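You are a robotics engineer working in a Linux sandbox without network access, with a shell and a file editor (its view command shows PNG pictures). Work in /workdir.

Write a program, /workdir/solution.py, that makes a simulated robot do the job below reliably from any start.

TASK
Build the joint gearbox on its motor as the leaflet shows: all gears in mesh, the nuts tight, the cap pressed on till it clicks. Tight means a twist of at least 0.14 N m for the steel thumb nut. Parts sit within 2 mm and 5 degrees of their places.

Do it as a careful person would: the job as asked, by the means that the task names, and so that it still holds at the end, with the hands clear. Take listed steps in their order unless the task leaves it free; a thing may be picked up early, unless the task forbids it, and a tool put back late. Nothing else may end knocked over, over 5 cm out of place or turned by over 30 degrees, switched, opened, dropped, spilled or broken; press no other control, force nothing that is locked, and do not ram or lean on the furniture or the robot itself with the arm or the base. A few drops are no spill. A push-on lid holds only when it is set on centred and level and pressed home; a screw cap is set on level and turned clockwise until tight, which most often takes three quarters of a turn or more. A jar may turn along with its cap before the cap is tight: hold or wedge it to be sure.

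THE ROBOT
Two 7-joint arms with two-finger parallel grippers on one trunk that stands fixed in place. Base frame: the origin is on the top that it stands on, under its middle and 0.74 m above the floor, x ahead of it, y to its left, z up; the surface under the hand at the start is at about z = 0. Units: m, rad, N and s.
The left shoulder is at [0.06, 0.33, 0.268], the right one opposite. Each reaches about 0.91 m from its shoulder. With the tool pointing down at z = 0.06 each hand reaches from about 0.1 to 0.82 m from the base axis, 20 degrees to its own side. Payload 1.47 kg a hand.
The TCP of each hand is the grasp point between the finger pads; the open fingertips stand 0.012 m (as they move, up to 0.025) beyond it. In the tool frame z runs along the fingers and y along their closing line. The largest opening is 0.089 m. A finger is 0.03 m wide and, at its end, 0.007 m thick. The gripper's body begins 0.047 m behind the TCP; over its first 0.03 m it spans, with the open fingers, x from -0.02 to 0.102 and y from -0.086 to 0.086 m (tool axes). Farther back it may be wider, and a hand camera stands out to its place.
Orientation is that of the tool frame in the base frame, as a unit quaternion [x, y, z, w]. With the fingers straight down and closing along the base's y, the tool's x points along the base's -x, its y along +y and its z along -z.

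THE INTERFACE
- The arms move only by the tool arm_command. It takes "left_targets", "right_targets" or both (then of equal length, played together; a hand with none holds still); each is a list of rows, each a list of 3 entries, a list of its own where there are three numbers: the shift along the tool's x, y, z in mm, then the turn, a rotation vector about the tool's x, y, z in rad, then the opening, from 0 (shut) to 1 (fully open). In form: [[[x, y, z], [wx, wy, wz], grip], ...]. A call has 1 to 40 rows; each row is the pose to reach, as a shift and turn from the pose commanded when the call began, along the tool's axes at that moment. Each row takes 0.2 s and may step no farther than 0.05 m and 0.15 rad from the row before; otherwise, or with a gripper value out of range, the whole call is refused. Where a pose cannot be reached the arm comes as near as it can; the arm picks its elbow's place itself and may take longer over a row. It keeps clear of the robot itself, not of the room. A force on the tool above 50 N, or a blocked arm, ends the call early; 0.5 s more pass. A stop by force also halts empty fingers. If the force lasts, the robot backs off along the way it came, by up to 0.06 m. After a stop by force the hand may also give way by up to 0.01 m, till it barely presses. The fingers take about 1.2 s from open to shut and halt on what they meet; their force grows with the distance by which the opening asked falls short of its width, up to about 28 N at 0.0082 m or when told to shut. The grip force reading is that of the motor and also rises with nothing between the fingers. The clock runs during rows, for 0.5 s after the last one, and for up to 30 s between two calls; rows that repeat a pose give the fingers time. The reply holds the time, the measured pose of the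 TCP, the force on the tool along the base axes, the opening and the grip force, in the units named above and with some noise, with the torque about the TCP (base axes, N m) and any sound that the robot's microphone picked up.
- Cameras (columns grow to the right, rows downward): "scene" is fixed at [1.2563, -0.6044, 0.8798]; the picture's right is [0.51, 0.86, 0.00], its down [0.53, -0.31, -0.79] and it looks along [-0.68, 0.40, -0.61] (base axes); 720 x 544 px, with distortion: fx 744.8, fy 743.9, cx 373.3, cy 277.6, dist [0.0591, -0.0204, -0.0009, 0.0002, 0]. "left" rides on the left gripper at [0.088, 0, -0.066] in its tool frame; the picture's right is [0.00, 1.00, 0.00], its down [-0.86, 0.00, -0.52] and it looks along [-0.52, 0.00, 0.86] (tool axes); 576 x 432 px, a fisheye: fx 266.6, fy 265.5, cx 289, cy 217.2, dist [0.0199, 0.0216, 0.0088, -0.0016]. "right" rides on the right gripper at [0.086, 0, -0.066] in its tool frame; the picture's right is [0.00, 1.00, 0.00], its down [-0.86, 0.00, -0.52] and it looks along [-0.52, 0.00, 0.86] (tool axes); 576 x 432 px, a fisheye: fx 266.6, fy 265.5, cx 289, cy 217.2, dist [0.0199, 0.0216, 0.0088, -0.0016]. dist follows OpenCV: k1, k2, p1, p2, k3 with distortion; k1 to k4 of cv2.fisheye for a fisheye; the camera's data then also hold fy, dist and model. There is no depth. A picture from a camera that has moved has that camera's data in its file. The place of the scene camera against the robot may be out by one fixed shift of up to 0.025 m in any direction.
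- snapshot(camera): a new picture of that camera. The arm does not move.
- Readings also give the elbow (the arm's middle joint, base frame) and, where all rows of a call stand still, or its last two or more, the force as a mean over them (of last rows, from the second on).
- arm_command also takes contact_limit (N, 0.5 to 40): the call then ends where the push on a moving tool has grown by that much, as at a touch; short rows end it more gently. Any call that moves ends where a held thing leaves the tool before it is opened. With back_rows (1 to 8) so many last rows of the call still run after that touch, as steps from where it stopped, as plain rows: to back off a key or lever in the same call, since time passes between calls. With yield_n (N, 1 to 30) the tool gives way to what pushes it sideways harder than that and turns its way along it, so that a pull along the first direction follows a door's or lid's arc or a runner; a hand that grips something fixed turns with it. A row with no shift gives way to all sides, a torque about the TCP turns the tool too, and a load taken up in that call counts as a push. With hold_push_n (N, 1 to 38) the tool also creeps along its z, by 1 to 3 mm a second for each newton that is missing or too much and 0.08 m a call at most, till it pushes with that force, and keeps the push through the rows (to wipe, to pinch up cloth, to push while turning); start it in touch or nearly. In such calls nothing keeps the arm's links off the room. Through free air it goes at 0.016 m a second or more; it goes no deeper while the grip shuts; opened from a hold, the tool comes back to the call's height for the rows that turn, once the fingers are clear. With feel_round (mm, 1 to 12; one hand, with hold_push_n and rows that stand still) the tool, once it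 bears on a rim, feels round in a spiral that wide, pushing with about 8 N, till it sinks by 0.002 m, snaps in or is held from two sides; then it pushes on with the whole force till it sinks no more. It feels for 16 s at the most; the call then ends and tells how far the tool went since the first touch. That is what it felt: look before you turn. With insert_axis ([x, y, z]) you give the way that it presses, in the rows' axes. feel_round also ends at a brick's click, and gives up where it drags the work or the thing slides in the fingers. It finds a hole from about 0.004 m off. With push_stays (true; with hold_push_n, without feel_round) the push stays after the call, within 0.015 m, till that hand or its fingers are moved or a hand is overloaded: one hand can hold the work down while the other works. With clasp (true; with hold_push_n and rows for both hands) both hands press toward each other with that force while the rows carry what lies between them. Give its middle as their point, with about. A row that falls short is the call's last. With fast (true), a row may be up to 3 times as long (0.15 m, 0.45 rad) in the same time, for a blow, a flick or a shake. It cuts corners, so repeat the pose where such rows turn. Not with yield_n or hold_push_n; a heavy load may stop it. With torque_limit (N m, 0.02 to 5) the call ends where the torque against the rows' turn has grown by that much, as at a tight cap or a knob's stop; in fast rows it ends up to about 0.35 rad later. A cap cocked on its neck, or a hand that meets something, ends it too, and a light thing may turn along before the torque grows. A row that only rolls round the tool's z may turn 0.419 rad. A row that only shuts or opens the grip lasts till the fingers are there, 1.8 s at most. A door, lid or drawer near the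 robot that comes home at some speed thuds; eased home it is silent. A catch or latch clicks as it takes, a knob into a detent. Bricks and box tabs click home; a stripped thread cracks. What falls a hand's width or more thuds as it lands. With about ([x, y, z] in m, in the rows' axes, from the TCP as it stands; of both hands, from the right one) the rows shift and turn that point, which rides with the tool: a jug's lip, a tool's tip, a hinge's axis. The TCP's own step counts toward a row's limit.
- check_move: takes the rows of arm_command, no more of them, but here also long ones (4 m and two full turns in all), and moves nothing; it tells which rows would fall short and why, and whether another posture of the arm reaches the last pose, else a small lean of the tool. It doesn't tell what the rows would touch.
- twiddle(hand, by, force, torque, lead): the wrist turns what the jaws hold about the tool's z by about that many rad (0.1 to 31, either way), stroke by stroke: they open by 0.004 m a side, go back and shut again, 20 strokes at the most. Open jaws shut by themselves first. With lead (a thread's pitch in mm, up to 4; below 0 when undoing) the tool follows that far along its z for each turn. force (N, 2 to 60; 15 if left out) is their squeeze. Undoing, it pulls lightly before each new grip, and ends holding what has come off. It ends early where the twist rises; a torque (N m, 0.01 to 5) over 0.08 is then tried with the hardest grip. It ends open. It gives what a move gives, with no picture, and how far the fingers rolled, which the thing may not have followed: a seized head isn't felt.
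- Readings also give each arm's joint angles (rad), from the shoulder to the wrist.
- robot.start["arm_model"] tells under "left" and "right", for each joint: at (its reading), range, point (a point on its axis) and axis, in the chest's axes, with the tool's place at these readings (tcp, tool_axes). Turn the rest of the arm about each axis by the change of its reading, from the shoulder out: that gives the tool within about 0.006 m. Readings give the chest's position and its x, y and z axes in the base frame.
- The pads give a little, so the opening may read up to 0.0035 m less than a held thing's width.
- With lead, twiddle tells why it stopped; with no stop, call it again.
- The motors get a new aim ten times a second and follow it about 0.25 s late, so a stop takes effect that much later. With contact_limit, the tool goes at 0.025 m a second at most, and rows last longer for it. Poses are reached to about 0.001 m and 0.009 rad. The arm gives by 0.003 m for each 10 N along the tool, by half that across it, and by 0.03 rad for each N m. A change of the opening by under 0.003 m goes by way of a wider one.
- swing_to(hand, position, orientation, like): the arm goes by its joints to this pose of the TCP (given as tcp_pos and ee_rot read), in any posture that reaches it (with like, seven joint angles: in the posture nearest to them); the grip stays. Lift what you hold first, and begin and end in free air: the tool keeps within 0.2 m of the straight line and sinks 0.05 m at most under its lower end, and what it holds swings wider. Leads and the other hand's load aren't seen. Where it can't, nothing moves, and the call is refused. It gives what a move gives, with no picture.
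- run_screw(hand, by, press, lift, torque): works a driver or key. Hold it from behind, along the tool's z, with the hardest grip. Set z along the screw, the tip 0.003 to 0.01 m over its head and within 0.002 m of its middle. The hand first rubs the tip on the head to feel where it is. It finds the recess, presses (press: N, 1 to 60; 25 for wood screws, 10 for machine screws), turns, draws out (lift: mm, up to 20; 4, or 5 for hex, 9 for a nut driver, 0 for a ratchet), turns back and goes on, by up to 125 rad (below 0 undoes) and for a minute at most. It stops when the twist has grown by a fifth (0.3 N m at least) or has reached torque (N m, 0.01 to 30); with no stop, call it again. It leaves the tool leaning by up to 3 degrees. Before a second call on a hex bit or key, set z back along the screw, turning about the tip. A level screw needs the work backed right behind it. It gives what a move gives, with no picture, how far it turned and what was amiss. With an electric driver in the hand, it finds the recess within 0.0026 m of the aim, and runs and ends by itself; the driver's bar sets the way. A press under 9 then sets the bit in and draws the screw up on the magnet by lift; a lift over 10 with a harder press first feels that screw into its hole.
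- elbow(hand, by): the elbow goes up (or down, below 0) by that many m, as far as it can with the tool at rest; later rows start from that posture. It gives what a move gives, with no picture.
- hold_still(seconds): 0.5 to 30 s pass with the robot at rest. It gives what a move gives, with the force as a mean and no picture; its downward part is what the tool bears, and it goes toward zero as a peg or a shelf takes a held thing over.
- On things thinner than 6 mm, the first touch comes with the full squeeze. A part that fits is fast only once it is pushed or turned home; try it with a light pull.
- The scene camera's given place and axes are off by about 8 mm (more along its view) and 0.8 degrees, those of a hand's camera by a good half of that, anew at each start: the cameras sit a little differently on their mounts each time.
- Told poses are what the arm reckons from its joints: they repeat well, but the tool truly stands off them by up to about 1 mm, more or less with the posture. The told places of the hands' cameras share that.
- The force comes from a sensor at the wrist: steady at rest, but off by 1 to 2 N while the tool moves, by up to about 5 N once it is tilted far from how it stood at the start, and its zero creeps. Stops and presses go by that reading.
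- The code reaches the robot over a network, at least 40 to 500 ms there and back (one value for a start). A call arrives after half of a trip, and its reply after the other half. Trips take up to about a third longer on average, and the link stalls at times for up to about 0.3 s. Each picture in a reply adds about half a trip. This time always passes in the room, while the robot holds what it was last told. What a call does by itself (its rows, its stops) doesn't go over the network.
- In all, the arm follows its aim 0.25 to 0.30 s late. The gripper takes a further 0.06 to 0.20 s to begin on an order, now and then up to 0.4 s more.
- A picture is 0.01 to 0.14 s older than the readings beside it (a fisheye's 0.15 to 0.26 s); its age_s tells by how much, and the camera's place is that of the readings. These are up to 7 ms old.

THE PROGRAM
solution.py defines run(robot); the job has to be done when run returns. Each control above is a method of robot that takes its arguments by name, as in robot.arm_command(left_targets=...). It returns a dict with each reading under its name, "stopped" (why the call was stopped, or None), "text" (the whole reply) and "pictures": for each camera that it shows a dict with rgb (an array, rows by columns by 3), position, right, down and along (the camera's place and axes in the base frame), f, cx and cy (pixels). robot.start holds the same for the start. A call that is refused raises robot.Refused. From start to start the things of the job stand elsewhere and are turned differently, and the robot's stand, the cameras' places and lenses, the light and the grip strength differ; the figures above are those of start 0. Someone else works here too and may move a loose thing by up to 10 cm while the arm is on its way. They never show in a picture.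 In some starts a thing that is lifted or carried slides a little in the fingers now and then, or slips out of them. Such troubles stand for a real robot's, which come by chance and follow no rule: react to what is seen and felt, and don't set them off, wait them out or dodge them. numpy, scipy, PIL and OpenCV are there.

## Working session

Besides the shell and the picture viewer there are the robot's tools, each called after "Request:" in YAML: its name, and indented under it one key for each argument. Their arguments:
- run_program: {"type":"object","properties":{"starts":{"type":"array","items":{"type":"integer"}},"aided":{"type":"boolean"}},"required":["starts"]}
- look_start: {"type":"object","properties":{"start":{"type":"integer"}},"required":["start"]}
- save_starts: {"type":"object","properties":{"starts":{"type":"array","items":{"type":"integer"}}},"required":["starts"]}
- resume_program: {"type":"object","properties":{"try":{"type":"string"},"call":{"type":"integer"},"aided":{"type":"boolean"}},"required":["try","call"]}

Start 0 reads:
t: 0.0
left_tcp_pos: [0.3726, 0.1217, 0.3098]
left_ee_rot: [0.0, 1.0, -0.001, 0.0]
left_force: [0.0, 0.0, 0.0]
left_torque: [0.0, 0.0, 0.0]
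left_grip_width: 0.0888
left_finger_force: 0.0
left_joint angles: [0.794, -0.358, -0.175, 2.157, -0.061, 1.337, -2.496]
left_elbow: [0.028, 0.3749, 0.561]
right_tcp_pos: [0.3888, -0.2509, 0.2982]
right_ee_rot: [0.0, 1.0, 0.0, 0.001]
right_force: [0.0, 0.0, 0.0]
right_torque: [0.0, 0.0, 0.0]
right_grip_width: 0.0888
right_finger_force: 0.1
right_joint angles: [1.293, -0.749, -0.768, 2.264, -0.496, 1.478, -2.414]
right_elbow: [0.0482, -0.5049, 0.508]
chest position: [0.0001, -0.0, 0.2679]
chest axes: [[1.0, -0.0002, 0.0], [0.0002, 1.0, 0.0], [0.0, 0.0, 1.0]]
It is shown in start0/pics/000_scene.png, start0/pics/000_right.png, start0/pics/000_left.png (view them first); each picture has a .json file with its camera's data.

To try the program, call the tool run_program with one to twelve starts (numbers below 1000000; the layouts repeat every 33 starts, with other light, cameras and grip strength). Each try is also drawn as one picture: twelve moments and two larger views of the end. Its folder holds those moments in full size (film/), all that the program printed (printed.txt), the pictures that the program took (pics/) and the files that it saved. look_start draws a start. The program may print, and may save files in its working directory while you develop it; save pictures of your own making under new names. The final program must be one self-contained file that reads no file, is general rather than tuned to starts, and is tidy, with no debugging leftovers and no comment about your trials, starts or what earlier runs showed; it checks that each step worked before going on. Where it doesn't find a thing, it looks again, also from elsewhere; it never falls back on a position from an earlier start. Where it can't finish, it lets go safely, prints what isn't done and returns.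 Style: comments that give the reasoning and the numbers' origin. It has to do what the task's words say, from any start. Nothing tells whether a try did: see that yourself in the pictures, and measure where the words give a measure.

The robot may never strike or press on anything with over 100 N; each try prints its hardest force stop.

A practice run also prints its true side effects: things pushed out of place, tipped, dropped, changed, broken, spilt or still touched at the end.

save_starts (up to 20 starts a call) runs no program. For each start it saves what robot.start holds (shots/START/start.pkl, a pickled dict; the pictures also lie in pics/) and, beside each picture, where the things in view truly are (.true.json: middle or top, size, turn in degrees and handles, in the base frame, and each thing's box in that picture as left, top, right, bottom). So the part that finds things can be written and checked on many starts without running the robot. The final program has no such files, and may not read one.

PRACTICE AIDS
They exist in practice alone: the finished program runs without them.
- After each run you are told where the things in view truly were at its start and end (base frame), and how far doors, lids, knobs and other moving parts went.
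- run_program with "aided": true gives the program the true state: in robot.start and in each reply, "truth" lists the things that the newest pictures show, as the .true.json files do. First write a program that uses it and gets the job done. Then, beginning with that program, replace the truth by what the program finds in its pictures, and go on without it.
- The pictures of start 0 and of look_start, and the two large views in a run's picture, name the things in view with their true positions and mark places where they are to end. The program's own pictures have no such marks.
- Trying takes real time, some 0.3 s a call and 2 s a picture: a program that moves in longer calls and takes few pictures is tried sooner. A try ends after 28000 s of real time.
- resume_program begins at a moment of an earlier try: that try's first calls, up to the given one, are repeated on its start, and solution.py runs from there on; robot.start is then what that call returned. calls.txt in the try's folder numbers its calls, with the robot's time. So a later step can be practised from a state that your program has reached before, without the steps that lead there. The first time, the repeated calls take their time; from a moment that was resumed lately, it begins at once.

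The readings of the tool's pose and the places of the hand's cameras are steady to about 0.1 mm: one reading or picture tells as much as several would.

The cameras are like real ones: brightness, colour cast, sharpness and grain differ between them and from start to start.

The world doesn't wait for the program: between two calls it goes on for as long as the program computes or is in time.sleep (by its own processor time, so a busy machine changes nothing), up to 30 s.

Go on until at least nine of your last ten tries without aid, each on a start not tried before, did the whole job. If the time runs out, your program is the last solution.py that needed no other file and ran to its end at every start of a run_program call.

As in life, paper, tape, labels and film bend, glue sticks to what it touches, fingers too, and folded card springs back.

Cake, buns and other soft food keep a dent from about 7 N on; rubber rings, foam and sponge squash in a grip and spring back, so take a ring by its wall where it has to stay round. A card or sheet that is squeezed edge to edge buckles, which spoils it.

```bash
cd /workdir; ls -laR . | head -50; for f in start0/pics/*.json; do echo $f; cat $f; echo; done; nproc; free -g; python3 -V
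```

```text
.:
total 16
drwxr-xr-x  4 agent agent 4096 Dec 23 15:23 .
drwxr-xr-x 22 root  root  4096 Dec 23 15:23 ..
drwxr-xr-x  2 agent agent 4096 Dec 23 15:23 pics
drwxr-xr-x  3 agent agent 4096 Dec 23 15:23 start0

./pics:
total 8
drwxr-xr-x 2 agent agent 4096 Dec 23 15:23 .
drwxr-xr-x 4 agent agent 4096 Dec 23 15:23 ..

./start0:
total 12
drwxr-xr-x 3 agent agent 4096 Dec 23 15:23 .
drwxr-xr-x 4 agent agent 4096 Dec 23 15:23 ..
drwxr-xr-x 2 agent agent 4096 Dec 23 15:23 pics

./start0/pics:
total 1284
drwxr-xr-x 2 agent agent   4096 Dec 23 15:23 .
drwxr-xr-x 3 agent agent   4096 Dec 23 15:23 ..
-rw-r--r-- 1 agent agent    271 Jan  1  1970 000_left.json
-rw-r--r-- 1 agent agent 386828 Jan  1  1970 000_left.png
-rw-r--r-- 1 agent agent    270 Jan  1  1970 000_right.json
-rw-r--r-- 1 agent agent 364417 Jan  1  1970 000_right.png
-rw-r--r-- 1 agent agent    276 Jan  1  1970 000_scene.json
-rw-r--r-- 1 agent agent 540438 Jan  1  1970 000_scene.png
start0/pics/000_left.json
{"position": [0.2844, 0.1216, 0.3755], "right": [0.0004, 1.0, -0.0023], "down": [0.8556, 0.0008, 0.5177], "along": [0.5177, -0.0022, -0.8556], "f": 266.6, "cx": 289.0, "cy": 217.2, "fy": 265.5, "dist": [0.0199, 0.0216, 0.0088, -0.0016], "model": "fisheye", "age_s": 0.24}
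start0/pics/000_right.json
{"position": [0.302, -0.2513, 0.3644], "right": [0.001, 1.0, -0.0005], "down": [0.8547, -0.0007, 0.5192], "along": [0.5192, -0.001, -0.8547], "f": 266.6, "cx": 289.0, "cy": 217.2, "fy": 265.5, "dist": [0.0199, 0.0216, 0.0088, -0.0016], "model": "fisheye", "age_s": 0.21}
start0/pics/000_scene.json
{"position": [1.2563, -0.6044, 0.8798], "right": [0.5057, 0.8627, 0.0], "down": [0.5295, -0.3104, -0.7895], "along": [-0.6811, 0.3992, -0.6138], "f": 744.8, "cx": 373.3, "cy": 277.6, "fy": 743.9, "dist": [0.0591, -0.0204, -0.0009, 0.0002, 0], "model": "radial", "age_s": 0.12}
2
               total        used        free      shared  buff/cache   available
Mem:               3           0           3           0           0           3
Swap:              0           0           0
Python 3.13.15
```

View /workdir/start0/pics/000_scene.png

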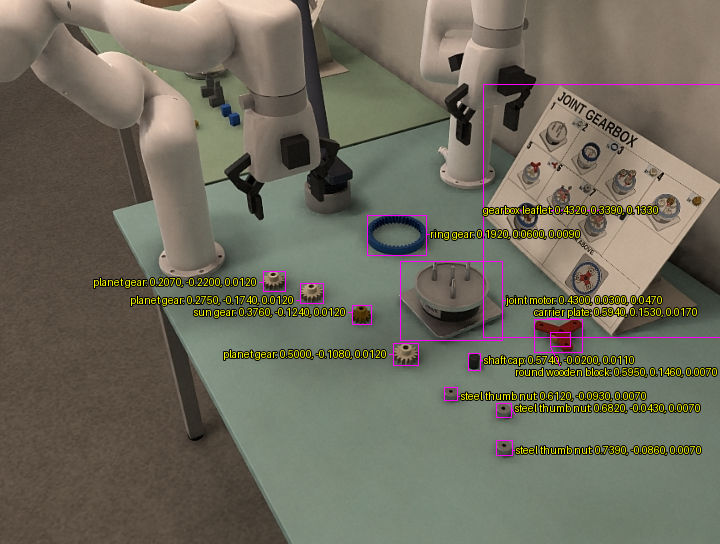

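View /workdir/start0/pics/000_right.png

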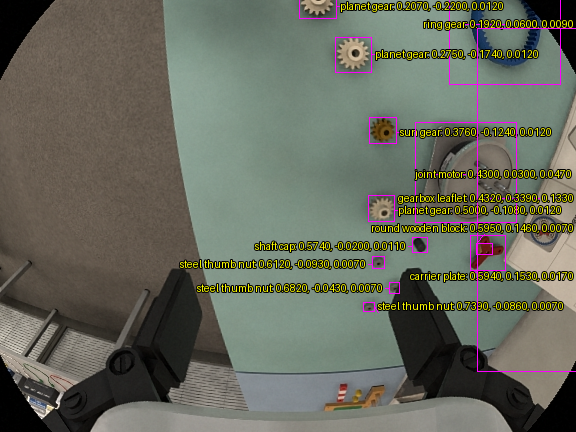

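View /workdir/start0/pics/000_left.png

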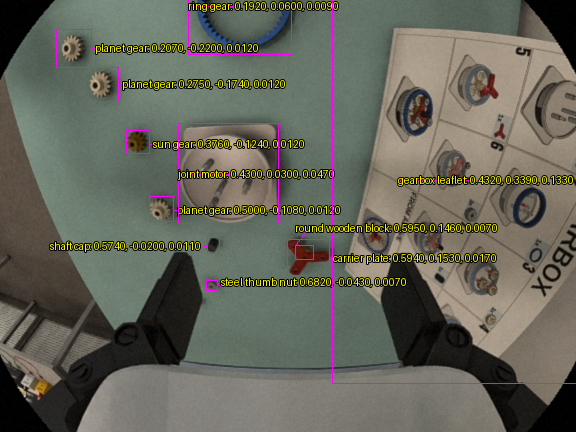

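Request:
save_starts:
  starts: [0,1,2,3,4,5,6,7,8,9,10,11]

```text
shots/0: start.pkl, pics/000_scene.true.json, pics/000_right.true.json, pics/000_left.true.json
shots/1: start.pkl, pics/000_scene.true.json, pics/000_right.true.json, pics/000_left.true.json
shots/2: start.pkl, pics/000_scene.true.json, pics/000_right.true.json, pics/000_left.true.json
shots/3: start.pkl, pics/000_scene.true.json, pics/000_right.true.json, pics/000_left.true.json
shots/4: start.pkl, pics/000_scene.true.json, pics/000_right.true.json, pics/000_left.true.json
shots/5: start.pkl, pics/000_scene.true.json, pics/000_right.true.json, pics/000_left.true.json
shots/6: start.pkl, pics/000_scene.true.json, pics/000_right.true.json, pics/000_left.true.json
shots/7: start.pkl, pics/000_scene.true.json, pics/000_right.true.json, pics/000_left.true.json
shots/8: start.pkl, pics/000_scene.true.json, pics/000_right.true.json, pics/000_left.true.json
shots/9: start.pkl, pics/000_scene.true.json, pics/000_right.true.json, pics/000_left.true.json
shots/10: start.pkl, pics/000_scene.true.json, pics/000_right.true.json, pics/000_left.true.json
shots/11: start.pkl, pics/000_scene.true.json, pics/000_right.true.json, pics/000_left.true.json
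```

```bash
cd /workdir; ls -R shots | head -40; cat shots/0/pics/*scene*.true.json; python3 -c "
import pickle,pprint
d=pickle.load(open('shots/0/start.pkl','rb'))
for k,v in d.items():
    if k=='pictures':
        for c,p in v.items(): print(c,{a:(b if a!='rgb' else b.shape) for a,b in p.items()})
    else: print(k, v)
"; pip list 2>/dev/null
```

```text
shots:
0
1
10
11
2
3
4
5
6
7
8
9

shots/0:
pics
start.pkl

shots/0/pics:
000_left.json
000_left.png
000_left.true.json
000_right.json
000_right.png
000_right.true.json
000_scene.json
000_scene.png
000_scene.true.json

shots/1:
pics
start.pkl

shots/1/pics:
000_left.json
000_left.png
000_left.true.json
000_right.json
000_right.png
000_right.true.json
{"time_s": 0.0, "things": [{"name": "ring gear", "centre": [0.192, 0.06, 0.009], "size": [0.122, 0.122, 0.017], "yaw": 19.0, "tilt": 0, "foot_top_z": [0.0, 0.017], "box": [367, 215, 426, 255]}, {"name": "planet gear", "centre": [0.207, -0.22, 0.012], "size": [0.041, 0.041, 0.023], "yaw": -96.0, "tilt": 0, "foot_top_z": [0.0, 0.023], "box": [263, 271, 285, 291]}, {"name": "planet gear", "centre": [0.275, -0.174, 0.012], "size": [0.041, 0.041, 0.023], "yaw": 0.0, "tilt": 0, "foot_top_z": [0.0, 0.023], "box": [300, 283, 323, 303]}, {"name": "planet gear", "centre": [0.5, -0.108, 0.012], "size": [0.041, 0.041, 0.023], "yaw": -27.0, "tilt": 0, "foot_top_z": [0.0, 0.023], "box": [393, 343, 418, 365]}, {"name": "sun gear", "centre": [0.376, -0.124, 0.012], "size": [0.034, 0.034, 0.023], "yaw": -125.0, "tilt": 0, "foot_top_z": [0.0, 0.023], "box": [352, 305, 371, 324]}, {"name": "carrier plate", "centre": [0.594, 0.153, 0.017], "size": [0.088, 0.076, 0.006], "yaw": 5.0, "tilt": 0, "foot_top_z": [0.014, 0.02], "box": [534, 319, 582, 352]}, {"name": "steel thumb nut", "centre": [0.739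, -0.086, 0.007], "size": [0.021, 0.02, 0.013], "yaw": 159.0, "tilt": 0, "foot_top_z": [0.0, 0.013], "box": [496, 440, 512, 455]}, {"name": "steel thumb nut", "centre": [0.682, -0.043, 0.007], "size": [0.021, 0.02, 0.013], "yaw": -137.0, "tilt": 0, "foot_top_z": [0.0, 0.013], "box": [496, 403, 511, 417]}, {"name": "steel thumb nut", "centre": [0.612, -0.093, 0.007], "size": [0.021, 0.02, 0.013], "yaw": 81.0, "tilt": 0, "foot_top_z": [0.0, 0.013], "box": [444, 387, 457, 400]}, {"name": "shaft cap", "centre": [0.574, -0.02, 0.011], "size": [0.018, 0.018, 0.022], "yaw": -105.0, "tilt": 0, "foot_top_z": [0.0, 0.022], "box": [468, 353, 480, 370]}, {"name": "joint motor", "centre": [0.43, 0.03, 0.047], "size": [0.14, 0.14, 0.094], "yaw": 0.0, "tilt": 0, "foot_top_z": [0.0, 0.094], "box": [400, 261, 502, 340]}, {"name": "gearbox leaflet", "centre": [0.432, 0.339, 0.133], "size": [0.42, 0.193, 0.265], "yaw": -5.0, "tilt": 0, "foot_top_z": [0.0, 0.265], "box": [483, 84, 724, 337]}, {"name": "round wooden block", "centre": [0.595, 0.146, 0.007], "size": [0.032, 0.032, 0.014], "yaw": -97.0, "tilt": 0, "foot_top_z": [0.0, 0.014], "box": [550, 332, 570, 346]}]}stopped None
text t: 0.0
left_tcp_pos: [0.3726, 0.1217, 0.3098]
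left_ee_rot: [0.0, 1.0, -0.001, 0.0]
left_force: [0.0, 0.0, 0.0]
left_torque: [0.0, 0.0, 0.0]
left_grip_width: 0.0888
left_finger_force: 0.0
left_joint angles: [0.794, -0.358, -0.175, 2.157, -0.061, 1.337, -2.496]
left_elbow: [0.028, 0.3749, 0.561]
right_tcp_pos: [0.3888, -0.2509, 0.2982]
right_ee_rot: [0.0, 1.0, 0.0, 0.001]
right_force: [0.0, 0.0, 0.0]
right_torque: [0.0, 0.0, 0.0]
right_grip_width: 0.0888
right_finger_force: 0.1
right_joint angles: [1.293, -0.749, -0.768, 2.264, -0.496, 1.478, -2.414]
right_elbow: [0.0482, -0.5049, 0.508]
chest position: [0.0001, -0.0, 0.2679]
chest axes: [[1.0, -0.0002, 0.0], [0.0002, 1.0, 0.0], [0.0, 0.0, 1.0]]
t 0.0
left_tcp_pos [0.3726, 0.1217, 0.3098]
left_ee_rot [0.0, 1.0, -0.001, 0.0]
left_force [0.0, 0.0, 0.0]
left_torque [0.0, 0.0, 0.0]
left_grip_width 0.0888
left_finger_force 0.0
left_joint angles [0.794, -0.358, -0.175, 2.157, -0.061, 1.337, -2.496]
left_elbow [0.028, 0.3749, 0.561]
right_tcp_pos [0.3888, -0.2509, 0.2982]
right_ee_rot [0.0, 1.0, 0.0, 0.001]
right_force [0.0, 0.0, 0.0]
right_torque [0.0, 0.0, 0.0]
right_grip_width 0.0888
right_finger_force 0.1
right_joint angles [1.293, -0.749, -0.768, 2.264, -0.496, 1.478, -2.414]
right_elbow [0.0482, -0.5049, 0.508]
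chest position [0.0001, -0.0, 0.2679]
chest axes [[1.0, -0.0002, 0.0], [0.0002, 1.0, 0.0], [0.0, 0.0, 1.0]]
scene {'position': array([ 1.2563, -0.6044,  0.8798]), 'right': array([0.5057, 0.8627, 0.    ]), 'down': array([ 0.5295, -0.3104, -0.7895]), 'along': array([-0.6811,  0.3992, -0.6138]), 'f': 744.8, 'cx': 373.3, 'cy': 277.6, 'fy': 743.9, 'dist': array([ 0.0591, -0.0204, -0.0009,  0.0002,  0.    ]), 'model': 'radial', 'age_s': 0.12, 'rgb': (544, 720, 3)}
right {'position': array([ 0.302 , -0.2513,  0.3644]), 'right': array([ 1.e-03,  1.e+00, -5.e-04]), 'down': array([ 8.547e-01, -7.000e-04,  5.192e-01]), 'along': array([ 0.5192, -0.001 , -0.8547]), 'f': 266.6, 'cx': 289.0, 'cy': 217.2, 'fy': 265.5, 'dist': array([ 0.0199,  0.0216,  0.0088, -0.0016]), 'model': 'fisheye', 'age_s': 0.21, 'rgb': (432, 576, 3)}
left {'position': array([0.2844, 0.1216, 0.3755]), 'right': array([ 4.0e-04,  1.0e+00, -2.3e-03]), 'down': array([8.556e-01, 8.000e-04, 5.177e-01]), 'along': array([ 0.5177, -0.0022, -0.8556]), 'f': 266.6, 'cx': 289.0, 'cy': 217.2, 'fy': 265.5, 'dist': array([ 0.0199,  0.0216,  0.0088, -0.0016]), 'model': 'fisheye', 'age_s': 0.24, 'rgb': (432, 576, 3)}
arm_model {'left': {'at': [0.79447, -0.35867, -0.17488, 2.1581, -0.06091, 1.33605, -2.496], 'range': [[-3.05433, 3.05433], [-2.02458, 2.05949], [-3.05433, 3.05433], [-0.05236, 3.15905], [-3.05433, 3.05433], [-1.65806, 3.10669], [-3.05433, 3.05433]], 'point': [[0.06, 0.33, 0.0], [0.06, 0.33, 0.0], [-0.0121, 0.4034, 0.2744], [0.0284, 0.3752, 0.2925], [0.3118, 0.168, 0.2887], [0.3118, 0.168, 0.2887], [0.3726, 0.1221, 0.1918]], 'axis': [[0.0, 0.0, -1.0], [0.7135, 0.7006, 0.0], [0.2459, -0.2505, -0.9364], [0.5885, 0.8062, -0.0611], [-0.7774, 0.585, 0.2311], [0.601, 0.7993, -0.0018], [-0.0002, 0.0023, 1.0]], 'slides': [False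, False, False, False, False, False, False], 'tcp': [0.3726, 0.1218, 0.042], 'tool_axes': [[-1.0, -0.0008, -0.0002], [-0.0008, 1.0, -0.0023], [0.0002, -0.0023, -1.0]]}, 'right': {'at': [1.29399, -0.7484, -0.76725, 2.26456, -0.49567, 1.4776, -2.41362], 'range': [[-3.05433, 3.05433], [-2.02458, 2.05949], [-3.05433, 3.05433], [-0.05236, 3.15905], [-3.05433, 3.05433], [-1.65806, 3.10669], [-3.05433, 3.05433]], 'point': [[0.06, -0.33, 0.0], [0.06, -0.33, 0.0], [0.0055, -0.5218, 0.2148], [0.0481, -0.5051, 0.2405], [0.3318, -0.3013, 0.2769], [0.3318, -0.3013, 0.2769], [0.3887, -0.2508, 0.18]], 'axis': [[0.0, 0.0, 1.0], [-0.9619, 0.2734, 0.0], [-0.186, -0.6545, 0.7328], [-0.5534, 0.6861, 0.4723], [0.7431, 0.6628, -0.092], [-0.6657, 0.7462, -0.0015], [0.0018, -0.0004, -1.0]], 'slides': [False, False, False, False, False, False, False], 'tcp': [0.389, -0.2508, 0.0302], 'tool_axes': [[-1.0, -0.0005, -0.0018], [-0.0005, 1.0, -0.0004], [0.0018, -0.0004, -1.0]]}}
```

```bash
cd /workdir; python3 -c "
import numpy,scipy,cv2,PIL; print(numpy.__version__,scipy.__version__,cv2.__version__,PIL.__version__)
import json
for s in range(12):
    d=json.load(open(f'shots/{s}/pics/000_scene.true.json'))
    print('---',s)
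    for t in d['things']: print('  ',t['name'],t['centre'],t['size'],t['yaw'], {k:v for k,v in t.items() if k not in ('name','centre','size','yaw','box','tilt','foot_top_z')})
from PIL import Image
W=Image.new('RGB',(720*3,544*2))
for i in range(6): W.paste(Image.open(f'shots/{i}/pics/000_scene.png'),(720*(i%3),544*(i//3)))
W.save('pics/m0.png')
for i in range(6): W.paste(Image.open(f'shots/{i+6}/pics/000_scene.png'),(720*(i%3),544*(i//3)))
W.save('pics/m1.png')
"; python3 -c "import matplotlib" ; python3 -c "import numba"; which gcc
```

```text
2.3.5 1.16.1 4.12.0 12.3.0
--- 0
   ring gear [0.192, 0.06, 0.009] [0.122, 0.122, 0.017] 19.0 {}
   planet gear [0.207, -0.22, 0.012] [0.041, 0.041, 0.023] -96.0 {}
   planet gear [0.275, -0.174, 0.012] [0.041, 0.041, 0.023] 0.0 {}
   planet gear [0.5, -0.108, 0.012] [0.041, 0.041, 0.023] -27.0 {}
   sun gear [0.376, -0.124, 0.012] [0.034, 0.034, 0.023] -125.0 {}
   carrier plate [0.594, 0.153, 0.017] [0.088, 0.076, 0.006] 5.0 {}
   steel thumb nut [0.739, -0.086, 0.007] [0.021, 0.02, 0.013] 159.0 {}
   steel thumb nut [0.682, -0.043, 0.007] [0.021, 0.02, 0.013] -137.0 {}
   steel thumb nut [0.612, -0.093, 0.007] [0.021, 0.02, 0.013] 81.0 {}
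   shaft cap [0.574, -0.02, 0.011] [0.018, 0.018, 0.022] -105.0 {}
   joint motor [0.43, 0.03, 0.047] [0.14, 0.14, 0.094] 0.0 {}
   gearbox leaflet [0.432, 0.339, 0.133] [0.42, 0.193, 0.265] -5.0 {}
   round wooden block [0.595, 0.146, 0.007] [0.032, 0.032, 0.014] -97.0 {}
--- 1
   ring gear [0.287, 0.022, 0.009] [0.122, 0.122, 0.017] 106.0 {}
   planet gear [0.233, -0.257, 0.012] [0.041, 0.041, 0.023] -44.0 {}
   planet gear [0.145, 0.088, 0.012] [0.041, 0.041, 0.023] -152.0 {}
   planet gear [0.191, -0.103, 0.012] [0.041, 0.041, 0.023] 171.0 {}
   sun gear [0.075, 0.061, 0.012] [0.034, 0.034, 0.023] -65.0 {}
   carrier plate [0.506, -0.254, 0.017] [0.088, 0.076, 0.006] -43.0 {}
   steel thumb nut [0.366, -0.383, 0.007] [0.021, 0.02, 0.013] -52.0 {}
   steel thumb nut [0.681, -0.297, 0.007] [0.021, 0.02, 0.013] -32.0 {}
   steel thumb nut [0.599, -0.28, 0.007] [0.021, 0.02, 0.013] -23.0 {}
   shaft cap [0.497, -0.446, 0.011] [0.018, 0.018, 0.022] -72.0 {}
   gearbox leaflet [0.59, 0.064, 0.133] [0.42, 0.193, 0.265] -48.0 {}
   joint motor [0.396, -0.141, 0.047] [0.14, 0.14, 0.094] -45.0 {}
   round wooden block [0.502, -0.259, 0.007] [0.032, 0.032, 0.014] -145.0 {}
--- 2
   ring gear [0.314, 0.032, 0.009] [0.122, 0.122, 0.017] -88.0 {}
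   planet gear [0.321, -0.094, 0.012] [0.041, 0.041, 0.023] 77.0 {}
   planet gear [0.547, 0.17, 0.012] [0.041, 0.041, 0.023] 149.0 {}
   planet gear [0.159, -0.144, 0.012] [0.041, 0.041, 0.023] -163.0 {}
   sun gear [0.387, -0.252, 0.012] [0.034, 0.034, 0.023] -102.0 {}
   carrier plate [0.761, -0.042, 0.017] [0.088, 0.076, 0.006] 18.0 {}
   steel thumb nut [0.532, -0.168, 0.007] [0.021, 0.02, 0.013] 165.0 {}
   steel thumb nut [0.589, -0.091, 0.007] [0.021, 0.02, 0.013] -87.0 {}
   steel thumb nut [0.647, 0.122, 0.007] [0.021, 0.02, 0.013] -171.0 {}
   shaft cap [0.881, 0.142, 0.011] [0.018, 0.018, 0.022] -164.0 {}
   joint motor [0.53, 0.03, 0.047] [0.14, 0.14, 0.094] 0.0 {}
   gearbox leaflet [0.624, 0.322, 0.133] [0.42, 0.193, 0.265] 3.0 {}
   round wooden block [0.763, -0.048, 0.007] [0.032, 0.032, 0.014] -84.0 {}
--- 3
   ring gear [0.294, 0.308, 0.009] [0.122, 0.122, 0.017] -179.0 {}
   planet gear [0.152, 0.423, 0.012] [0.041, 0.041, 0.023] 110.0 {}
   planet gear [0.234, -0.018, 0.012] [0.041, 0.041, 0.023] -50.0 {}
   planet gear [0.101, 0.228, 0.012] [0.041, 0.041, 0.023] -77.0 {}
   sun gear [0.23, 0.495, 0.012] [0.034, 0.034, 0.023] 21.0 {}
   carrier plate [0.324, -0.081, 0.017] [0.088, 0.076, 0.006] -92.0 {}
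   steel thumb nut [0.208, -0.277, 0.007] [0.021, 0.02, 0.013] 49.0 {}
   steel thumb nut [0.055, -0.087, 0.007] [0.021, 0.02, 0.013] 73.0 {}
   steel thumb nut [0.08, 0.111, 0.007] [0.021, 0.02, 0.013] -64.0 {}
   shaft cap [0.412, 0.1, 0.011] [0.018, 0.018, 0.022] -82.0 {}
   gearbox leaflet [0.576, 0.041, 0.133] [0.42, 0.193, 0.265] -97.0 {}
   joint motor [0.28, 0.12, 0.047] [0.14, 0.14, 0.094] -90.0 {}
   round wooden block [0.317, -0.08, 0.007] [0.032, 0.032, 0.014] 166.0 {}
--- 4
   ring gear [0.259, 0.108, 0.009] [0.122, 0.122, 0.017] 162.0 {}
   planet gear [0.196, -0.13, 0.012] [0.041, 0.041, 0.023] 101.0 {}
   planet gear [0.134, 0.062, 0.012] [0.041, 0.041, 0.023] -64.0 {}
   planet gear [0.309, -0.097, 0.012] [0.041, 0.041, 0.023] 101.0 {}
   sun gear [0.412, -0.216, 0.012] [0.034, 0.034, 0.023] 157.0 {}
   carrier plate [0.762, 0.056, 0.017] [0.088, 0.076, 0.006] 37.0 {}
   steel thumb nut [0.507, -0.143, 0.007] [0.021, 0.02, 0.013] 142.0 {}
   steel thumb nut [0.614, -0.136, 0.007] [0.021, 0.02, 0.013] -109.0 {}
   steel thumb nut [0.767, -0.132, 0.007] [0.021, 0.02, 0.013] 169.0 {}
   shaft cap [0.671, -0.087, 0.011] [0.018, 0.018, 0.022] -133.0 {}
   joint motor [0.53, 0.03, 0.047] [0.14, 0.14, 0.094] 0.0 {}
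   gearbox leaflet [0.6, 0.286, 0.133] [0.42, 0.193, 0.265] 0.0 {}
--- 5
   ring gear [0.364, 0.43, 0.009] [0.122, 0.122, 0.017] -22.0 {}
   planet gear [0.179, 0.282, 0.012] [0.041, 0.041, 0.023] -138.0 {}
   planet gear [0.239, 0.432, 0.012] [0.041, 0.041, 0.023] 122.0 {}
   planet gear [0.325, 0.556, 0.012] [0.041, 0.041, 0.023] 7.0 {}
   sun gear [0.239, 0.543, 0.012] [0.034, 0.034, 0.023] -115.0 {}
   carrier plate [0.434, 0.03, 0.017] [0.088, 0.076, 0.006] -95.0 {}
   steel thumb nut [0.218, 0.1, 0.007] [0.021, 0.02, 0.013] 3.0 {}
   steel thumb nut [0.236, 0.213, 0.007] [0.021, 0.02, 0.013] 34.0 {}
   steel thumb nut [0.252, -0.066, 0.007] [0.021, 0.02, 0.013] 101.0 {}
   shaft cap [0.335, 0.052, 0.011] [0.018, 0.018, 0.022] 14.0 {}
   round wooden block [0.427, 0.03, 0.007] [0.032, 0.032, 0.014] 163.0 {}
   joint motor [0.38, 0.22, 0.047] [0.14, 0.14, 0.094] -90.0 {}
   gearbox leaflet [0.662, 0.11, 0.133] [0.42, 0.193, 0.265] -76.0 {}
--- 6
   ring gear [0.318, -0.226, 0.009] [0.122, 0.122, 0.017] 79.0 {}
   planet gear [0.139, 0.144, 0.012] [0.041, 0.041, 0.023] -36.0 {}
   planet gear [0.078, -0.131, 0.012] [0.041, 0.041, 0.023] -118.0 {}
   planet gear [0.181, 0.03, 0.012] [0.041, 0.041, 0.023] 96.0 {}
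   sun gear [0.104, -0.019, 0.012] [0.034, 0.034, 0.023] -134.0 {}
   carrier plate [0.632, -0.02, 0.017] [0.088, 0.076, 0.006] -16.0 {}
   steel thumb nut [0.747, -0.122, 0.007] [0.021, 0.02, 0.013] -9.0 {}
   steel thumb nut [0.589, 0.058, 0.007] [0.021, 0.02, 0.013] -163.0 {}
   steel thumb nut [0.508, -0.145, 0.007] [0.021, 0.02, 0.013] 111.0 {}
   shaft cap [0.341, -0.078, 0.011] [0.018, 0.018, 0.022] 82.0 {}
   joint motor [0.43, 0.03, 0.047] [0.14, 0.14, 0.094] 0.0 {}
   gearbox leaflet [0.409, 0.31, 0.133] [0.42, 0.193, 0.265] -1.0 {}
   round wooden block [0.63, -0.027, 0.007] [0.032, 0.032, 0.014] -118.0 {}
--- 7
   ring gear [0.47, 0.314, 0.009] [0.122, 0.122, 0.017] -113.0 {}
   planet gear [0.239, 0.287, 0.012] [0.041, 0.041, 0.023] 151.0 {}
   planet gear [0.604, 0.431, 0.012] [0.041, 0.041, 0.023] 123.0 {}
   planet gear [0.338, 0.264, 0.012] [0.041, 0.041, 0.023] 88.0 {}
   sun gear [0.514, 0.192, 0.012] [0.034, 0.034, 0.023] -67.0 {}
   carrier plate [0.262, -0.054, 0.017] [0.088, 0.076, 0.006] -125.0 {}
   steel thumb nut [0.213, 0.153, 0.007] [0.021, 0.02, 0.013] 157.0 {}
   steel thumb nut [0.049, 0.051, 0.007] [0.021, 0.02, 0.013] 136.0 {}
   steel thumb nut [0.375, -0.071, 0.007] [0.021, 0.02, 0.013] 97.0 {}
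   shaft cap [0.156, -0.089, 0.011] [0.018, 0.018, 0.022] 51.0 {}
   gearbox leaflet [0.583, -0.067, 0.133] [0.42, 0.193, 0.265] -130.0 {}
   joint motor [0.354, 0.099, 0.047] [0.14, 0.14, 0.094] -135.0 {}
   round wooden block [0.256, -0.05, 0.007] [0.032, 0.032, 0.014] 133.0 {}
--- 8
   ring gear [0.209, 0.6, 0.009] [0.122, 0.122, 0.017] -10.0 {}
   planet gear [0.478, 0.524, 0.012] [0.041, 0.041, 0.023] 42.0 {}
   planet gear [0.341, 0.365, 0.012] [0.041, 0.041, 0.023] 8.0 {}
   planet gear [0.44, 0.047, 0.012] [0.041, 0.041, 0.023] 63.0 {}
   sun gear [0.244, 0.417, 0.012] [0.034, 0.034, 0.023] -153.0 {}
   carrier plate [0.28, -0.015, 0.017] [0.088, 0.076, 0.006] -90.0 {}
   steel thumb nut [0.175, 0.266, 0.007] [0.021, 0.02, 0.013] 130.0 {}
   steel thumb nut [0.209, -0.08, 0.007] [0.021, 0.02, 0.013] -1.0 {}
   steel thumb nut [0.191, 0.077, 0.007] [0.021, 0.02, 0.013] -87.0 {}
   shaft cap [0.219, -0.179, 0.011] [0.018, 0.018, 0.022] 59.0 {}
   joint motor [0.33, 0.17, 0.047] [0.14, 0.14, 0.094] -90.0 {}
   round wooden block [0.273, -0.015, 0.007] [0.032, 0.032, 0.014] 168.0 {}
   gearbox leaflet [0.617, 0.21, 0.133] [0.42, 0.193, 0.265] -86.0 {}
--- 9
   ring gear [0.353, 0.038, 0.009] [0.122, 0.122, 0.017] 180.0 {}
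   planet gear [0.312, -0.179, 0.012] [0.041, 0.041, 0.023] 139.0 {}
   planet gear [0.615, -0.126, 0.012] [0.041, 0.041, 0.023] 87.0 {}
   planet gear [0.174, 0.029, 0.012] [0.041, 0.041, 0.023] 16.0 {}
   sun gear [0.447, -0.129, 0.012] [0.034, 0.034, 0.023] 70.0 {}
   carrier plate [0.746, 0.074, 0.017] [0.088, 0.076, 0.006] 46.0 {}
   steel thumb nut [0.671, -0.116, 0.007] [0.021, 0.02, 0.013] -43.0 {}
   steel thumb nut [0.766, -0.07, 0.007] [0.021, 0.02, 0.013] -178.0 {}
   steel thumb nut [0.553, -0.111, 0.007] [0.021, 0.02, 0.013] 40.0 {}
   shaft cap [0.714, -0.183, 0.011] [0.018, 0.018, 0.022] -88.0 {}
   joint motor [0.53, 0.03, 0.047] [0.14, 0.14, 0.094] 0.0 {}
   gearbox leaflet [0.603, 0.273, 0.133] [0.42, 0.193, 0.265] 2.0 {}
--- 10
   ring gear [0.829, -0.099, 0.009] [0.122, 0.122, 0.017] -8.0 {}
   planet gear [0.493, 0.215, 0.012] [0.041, 0.041, 0.023] -173.0 {}
   planet gear [0.548, 0.303, 0.012] [0.041, 0.041, 0.023] -112.0 {}
   planet gear [0.51, -0.134, 0.012] [0.041, 0.041, 0.023] -88.0 {}
   sun gear [0.695, -0.007, 0.012] [0.034, 0.034, 0.023] 18.0 {}
   carrier plate [0.164, -0.092, 0.017] [0.088, 0.076, 0.006] -180.0 {}
   steel thumb nut [0.6, 0.012, 0.007] [0.021, 0.02, 0.013] 128.0 {}
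   steel thumb nut [0.323, 0.126, 0.007] [0.021, 0.02, 0.013] -148.0 {}
   steel thumb nut [0.381, 0.095, 0.007] [0.021, 0.02, 0.013] 138.0 {}
   shaft cap [0.137, -0.026, 0.011] [0.018, 0.018, 0.022] -14.0 {}
   gearbox leaflet [0.435, -0.332, 0.133] [0.42, 0.193, 0.265] -171.0 {}
   joint motor [0.37, -0.03, 0.047] [0.14, 0.14, 0.094] -180.0 {}
   round wooden block [0.164, -0.085, 0.007] [0.032, 0.032, 0.014] 78.0 {}
--- 11
   ring gear [0.199, 0.154, 0.009] [0.122, 0.122, 0.017] 48.0 {}
   planet gear [0.29, 0.462, 0.012] [0.041, 0.041, 0.023] -73.0 {}
   planet gear [0.461, 0.439, 0.012] [0.041, 0.041, 0.023] 12.0 {}
   planet gear [0.28, 0.32, 0.012] [0.041, 0.041, 0.023] 2.0 {}
   sun gear [0.272, 0.383, 0.012] [0.034, 0.034, 0.023] 81.0 {}
   carrier plate [0.386, -0.122, 0.017] [0.088, 0.076, 0.006] -61.0 {}
   steel thumb nut [0.131, -0.139, 0.007] [0.021, 0.02, 0.013] 176.0 {}
   steel thumb nut [0.525, -0.261, 0.007] [0.021, 0.02, 0.013] 157.0 {}
   steel thumb nut [0.362, -0.024, 0.007] [0.021, 0.02, 0.013] -93.0 {}
   shaft cap [0.442, -0.031, 0.011] [0.018, 0.018, 0.022] -104.0 {}
   gearbox leaflet [0.61, 0.026, 0.133] [0.42, 0.193, 0.265] -81.0 {}
   joint motor [0.38, 0.12, 0.047] [0.14, 0.14, 0.094] -90.0 {}
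   round wooden block [0.38, -0.125, 0.007] [0.032, 0.032, 0.014] -163.0 {}Traceback (most recent call last):
  File "<string>", line 1, in <module>
    import matplotlib
ModuleNotFoundError: No module named 'matplotlib'
Traceback (most recent call last):
  File "<string>", line 1, in <module>
    import numba
ModuleNotFoundError: No module named 'numba'
which: no gcc in (/usr/local/sbin:/usr/local/bin:/usr/sbin:/usr/bin:/sbin:/bin)
```

View /workdir/pics/m0.png

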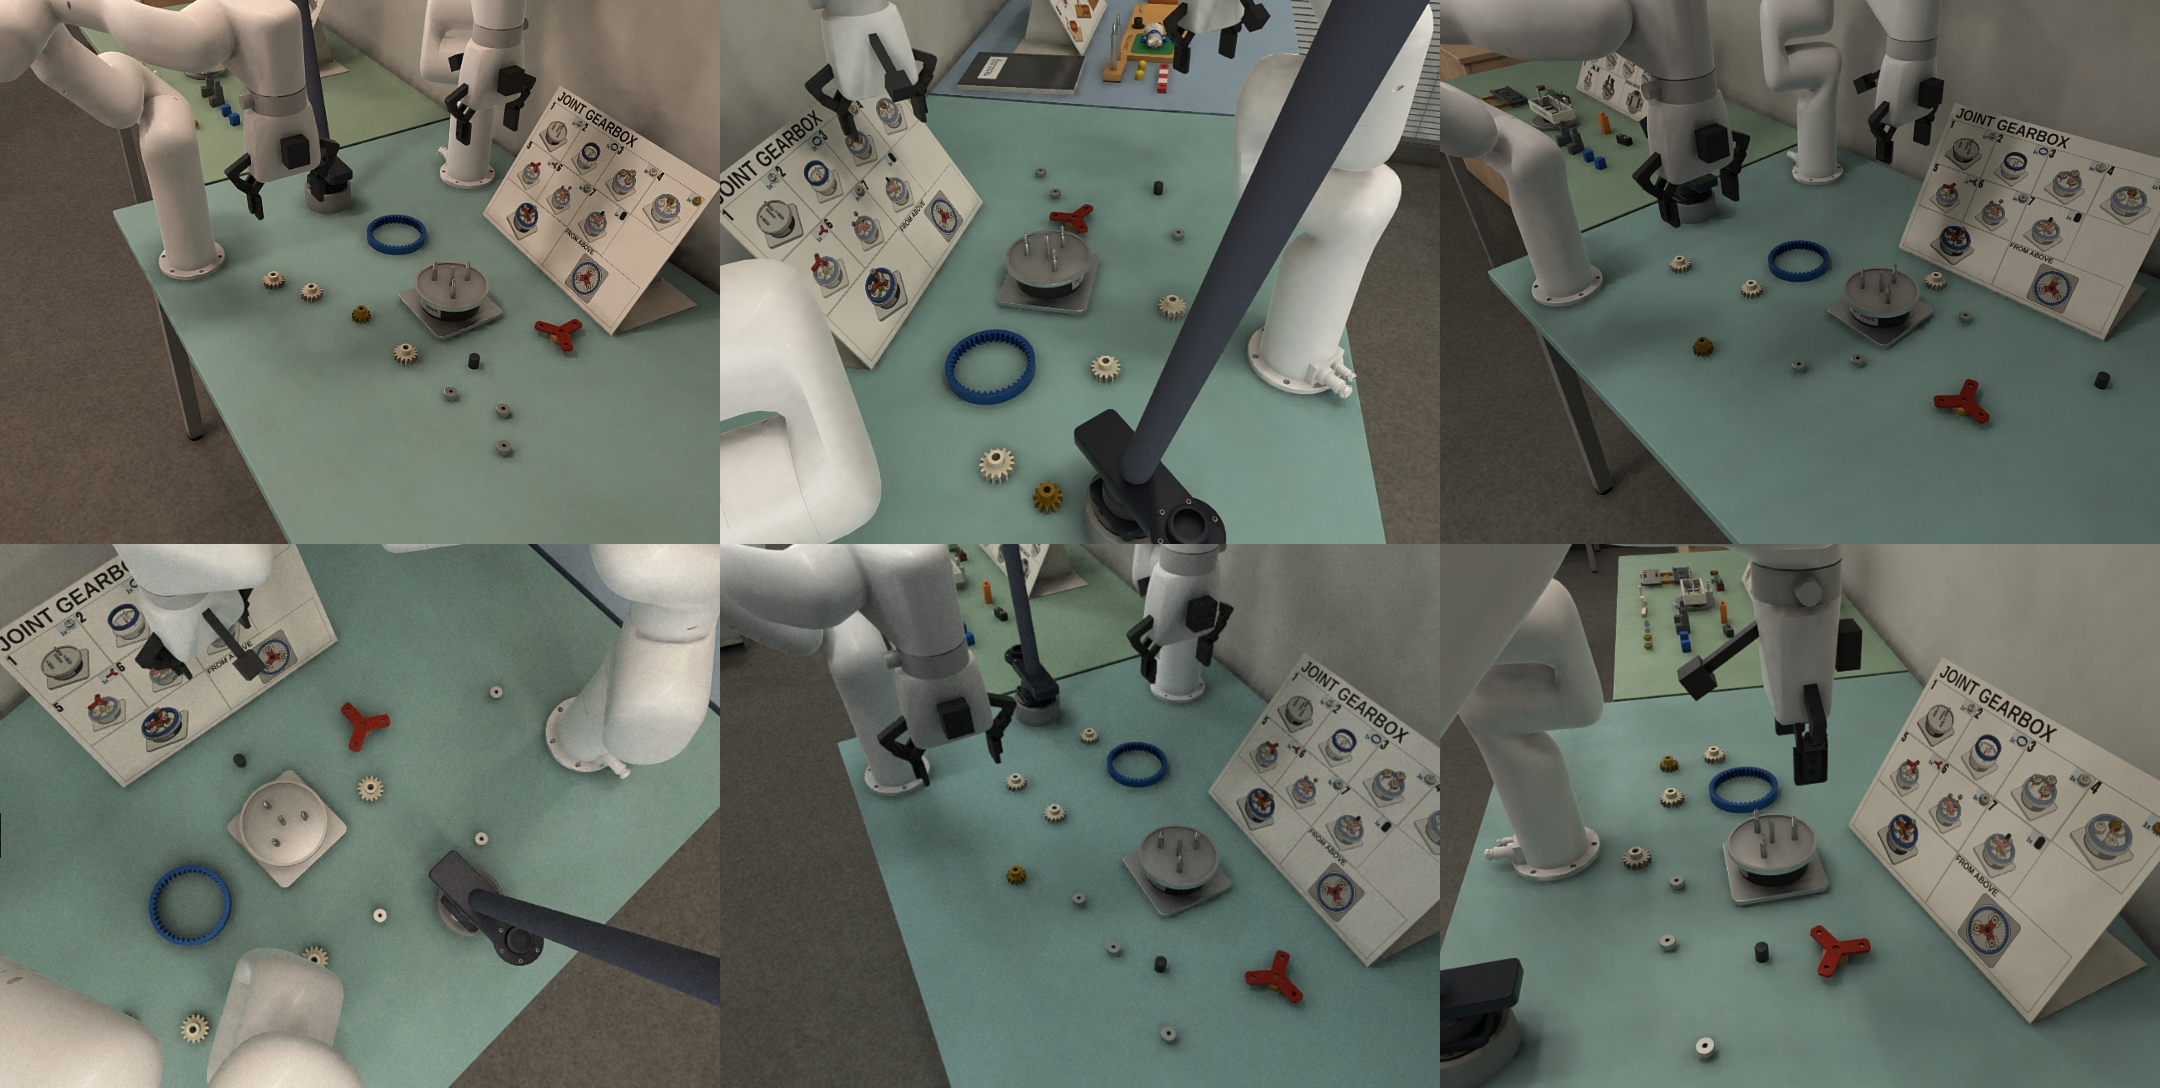

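View /workdir/pics/m1.png

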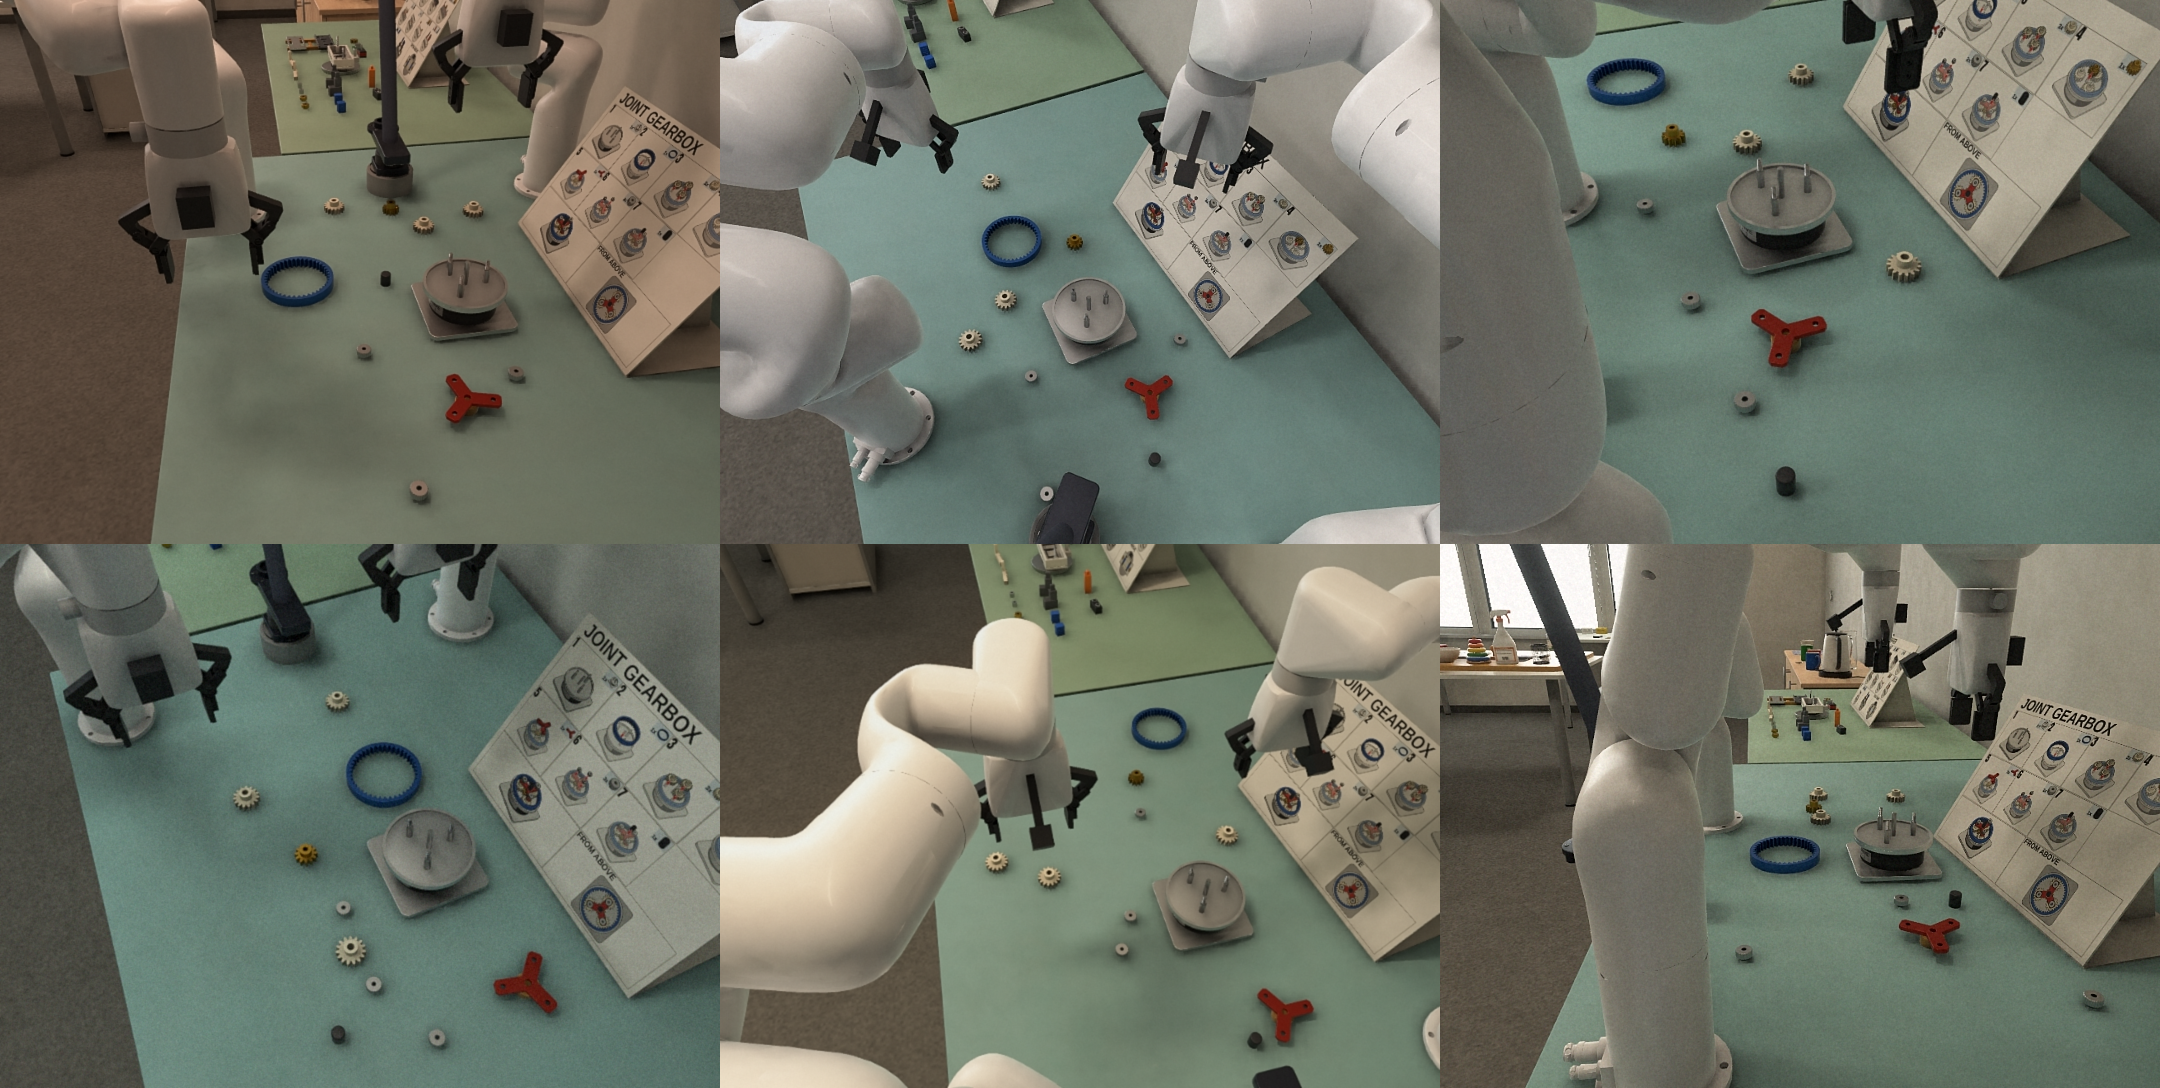

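Request:
save_starts:
  starts: [12,13,14,15,16,17,18,19,20,21,22,23,24,25,26,27,28,29,30,31]

```text
shots/12: start.pkl, pics/000_scene.true.json, pics/000_right.true.json, pics/000_left.true.json
shots/13: start.pkl, pics/000_scene.true.json, pics/000_right.true.json, pics/000_left.true.json
shots/14: start.pkl, pics/000_scene.true.json, pics/000_right.true.json, pics/000_left.true.json
shots/15: start.pkl, pics/000_scene.true.json, pics/000_right.true.json, pics/000_left.true.json
shots/16: start.pkl, pics/000_scene.true.json, pics/000_right.true.json, pics/000_left.true.json
shots/17: start.pkl, pics/000_scene.true.json, pics/000_right.true.json, pics/000_left.true.json
shots/18: start.pkl, pics/000_scene.true.json, pics/000_right.true.json, pics/000_left.true.json
shots/19: start.pkl, pics/000_scene.true.json, pics/000_right.true.json, pics/000_left.true.json
shots/20: start.pkl, pics/000_scene.true.json, pics/000_right.true.json, pics/000_left.true.json
shots/21: start.pkl, pics/000_scene.true.json, pics/000_right.true.json, pics/000_left.true.json
shots/22: start.pkl, pics/000_scene.true.json, pics/000_right.true.json, pics/000_left.true.json
shots/23: start.pkl, pics/000_scene.true.json, pics/000_right.true.json, pics/000_left.true.json
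shots/24: start.pkl, pics/000_scene.true.json, pics/000_right.true.json, pics/000_left.true.json
shots/25: start.pkl, pics/000_scene.true.json, pics/000_right.true.json, pics/000_left.true.json
shots/26: start.pkl, pics/000_scene.true.json, pics/000_right.true.json, pics/000_left.true.json
shots/27: start.pkl, pics/000_scene.true.json, pics/000_right.true.json, pics/000_left.true.json
shots/28: start.pkl, pics/000_scene.true.json, pics/000_right.true.json, pics/000_left.true.json
shots/29: start.pkl, pics/000_scene.true.json, pics/000_right.true.json, pics/000_left.true.json
shots/30: start.pkl, pics/000_scene.true.json, pics/000_right.true.json, pics/000_left.true.json
shots/31: start.pkl, pics/000_scene.true.json, pics/000_right.true.json, pics/000_left.true.json
```

Request:
save_starts:
  starts: [32,33,34,35,36]

```text
shots/32: start.pkl, pics/000_scene.true.json, pics/000_right.true.json, pics/000_left.true.json
shots/33: start.pkl, pics/000_scene.true.json, pics/000_right.true.json, pics/000_left.true.json
shots/34: start.pkl, pics/000_scene.true.json, pics/000_right.true.json, pics/000_left.true.json
shots/35: start.pkl, pics/000_scene.true.json, pics/000_right.true.json, pics/000_left.true.json
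shots/36: start.pkl, pics/000_scene.true.json, pics/000_right.true.json, pics/000_left.true.json
```

Request:
look_start:
  start: 7

```text
t: 0.0
left_tcp_pos: [0.4117, 0.4134, 0.266]
left_ee_rot: [0.0, 1.0, 0.0, 0.0]
left_force: [0.0, 0.0, 0.0]
left_torque: [0.0, 0.0, 0.0]
left_grip_width: 0.0887
left_finger_force: 0.0
left_joint angles: [-0.995, -0.501, 0.639, 2.304, 0.305, 1.265, 2.63]
left_elbow: [0.0299, 0.226, 0.545]
right_tcp_pos: [0.462, -0.0168, 0.3363]
right_ee_rot: [-0.001, 1.0, -0.001, 0.0]
right_force: [0.0, 0.0, 0.0]
right_torque: [0.0, 0.0, 0.0]
right_grip_width: 0.0887
right_finger_force: 0.0
right_joint angles: [0.463, 0.112, 0.216, 1.6, -0.024, 1.433, -2.463]
right_elbow: [0.13, -0.2829, 0.554]
chest position: [0.0001, -0.0001, 0.2681]
chest axes: [[1.0, 0.0, 0.0], [0.0, 1.0, 0.0], [0.0, 0.0, 1.0]]
pictures: runs/004_start7/pics/000_scene.png, runs/004_start7/pics/000_right.png, runs/004_start7/pics/000_left.png
```

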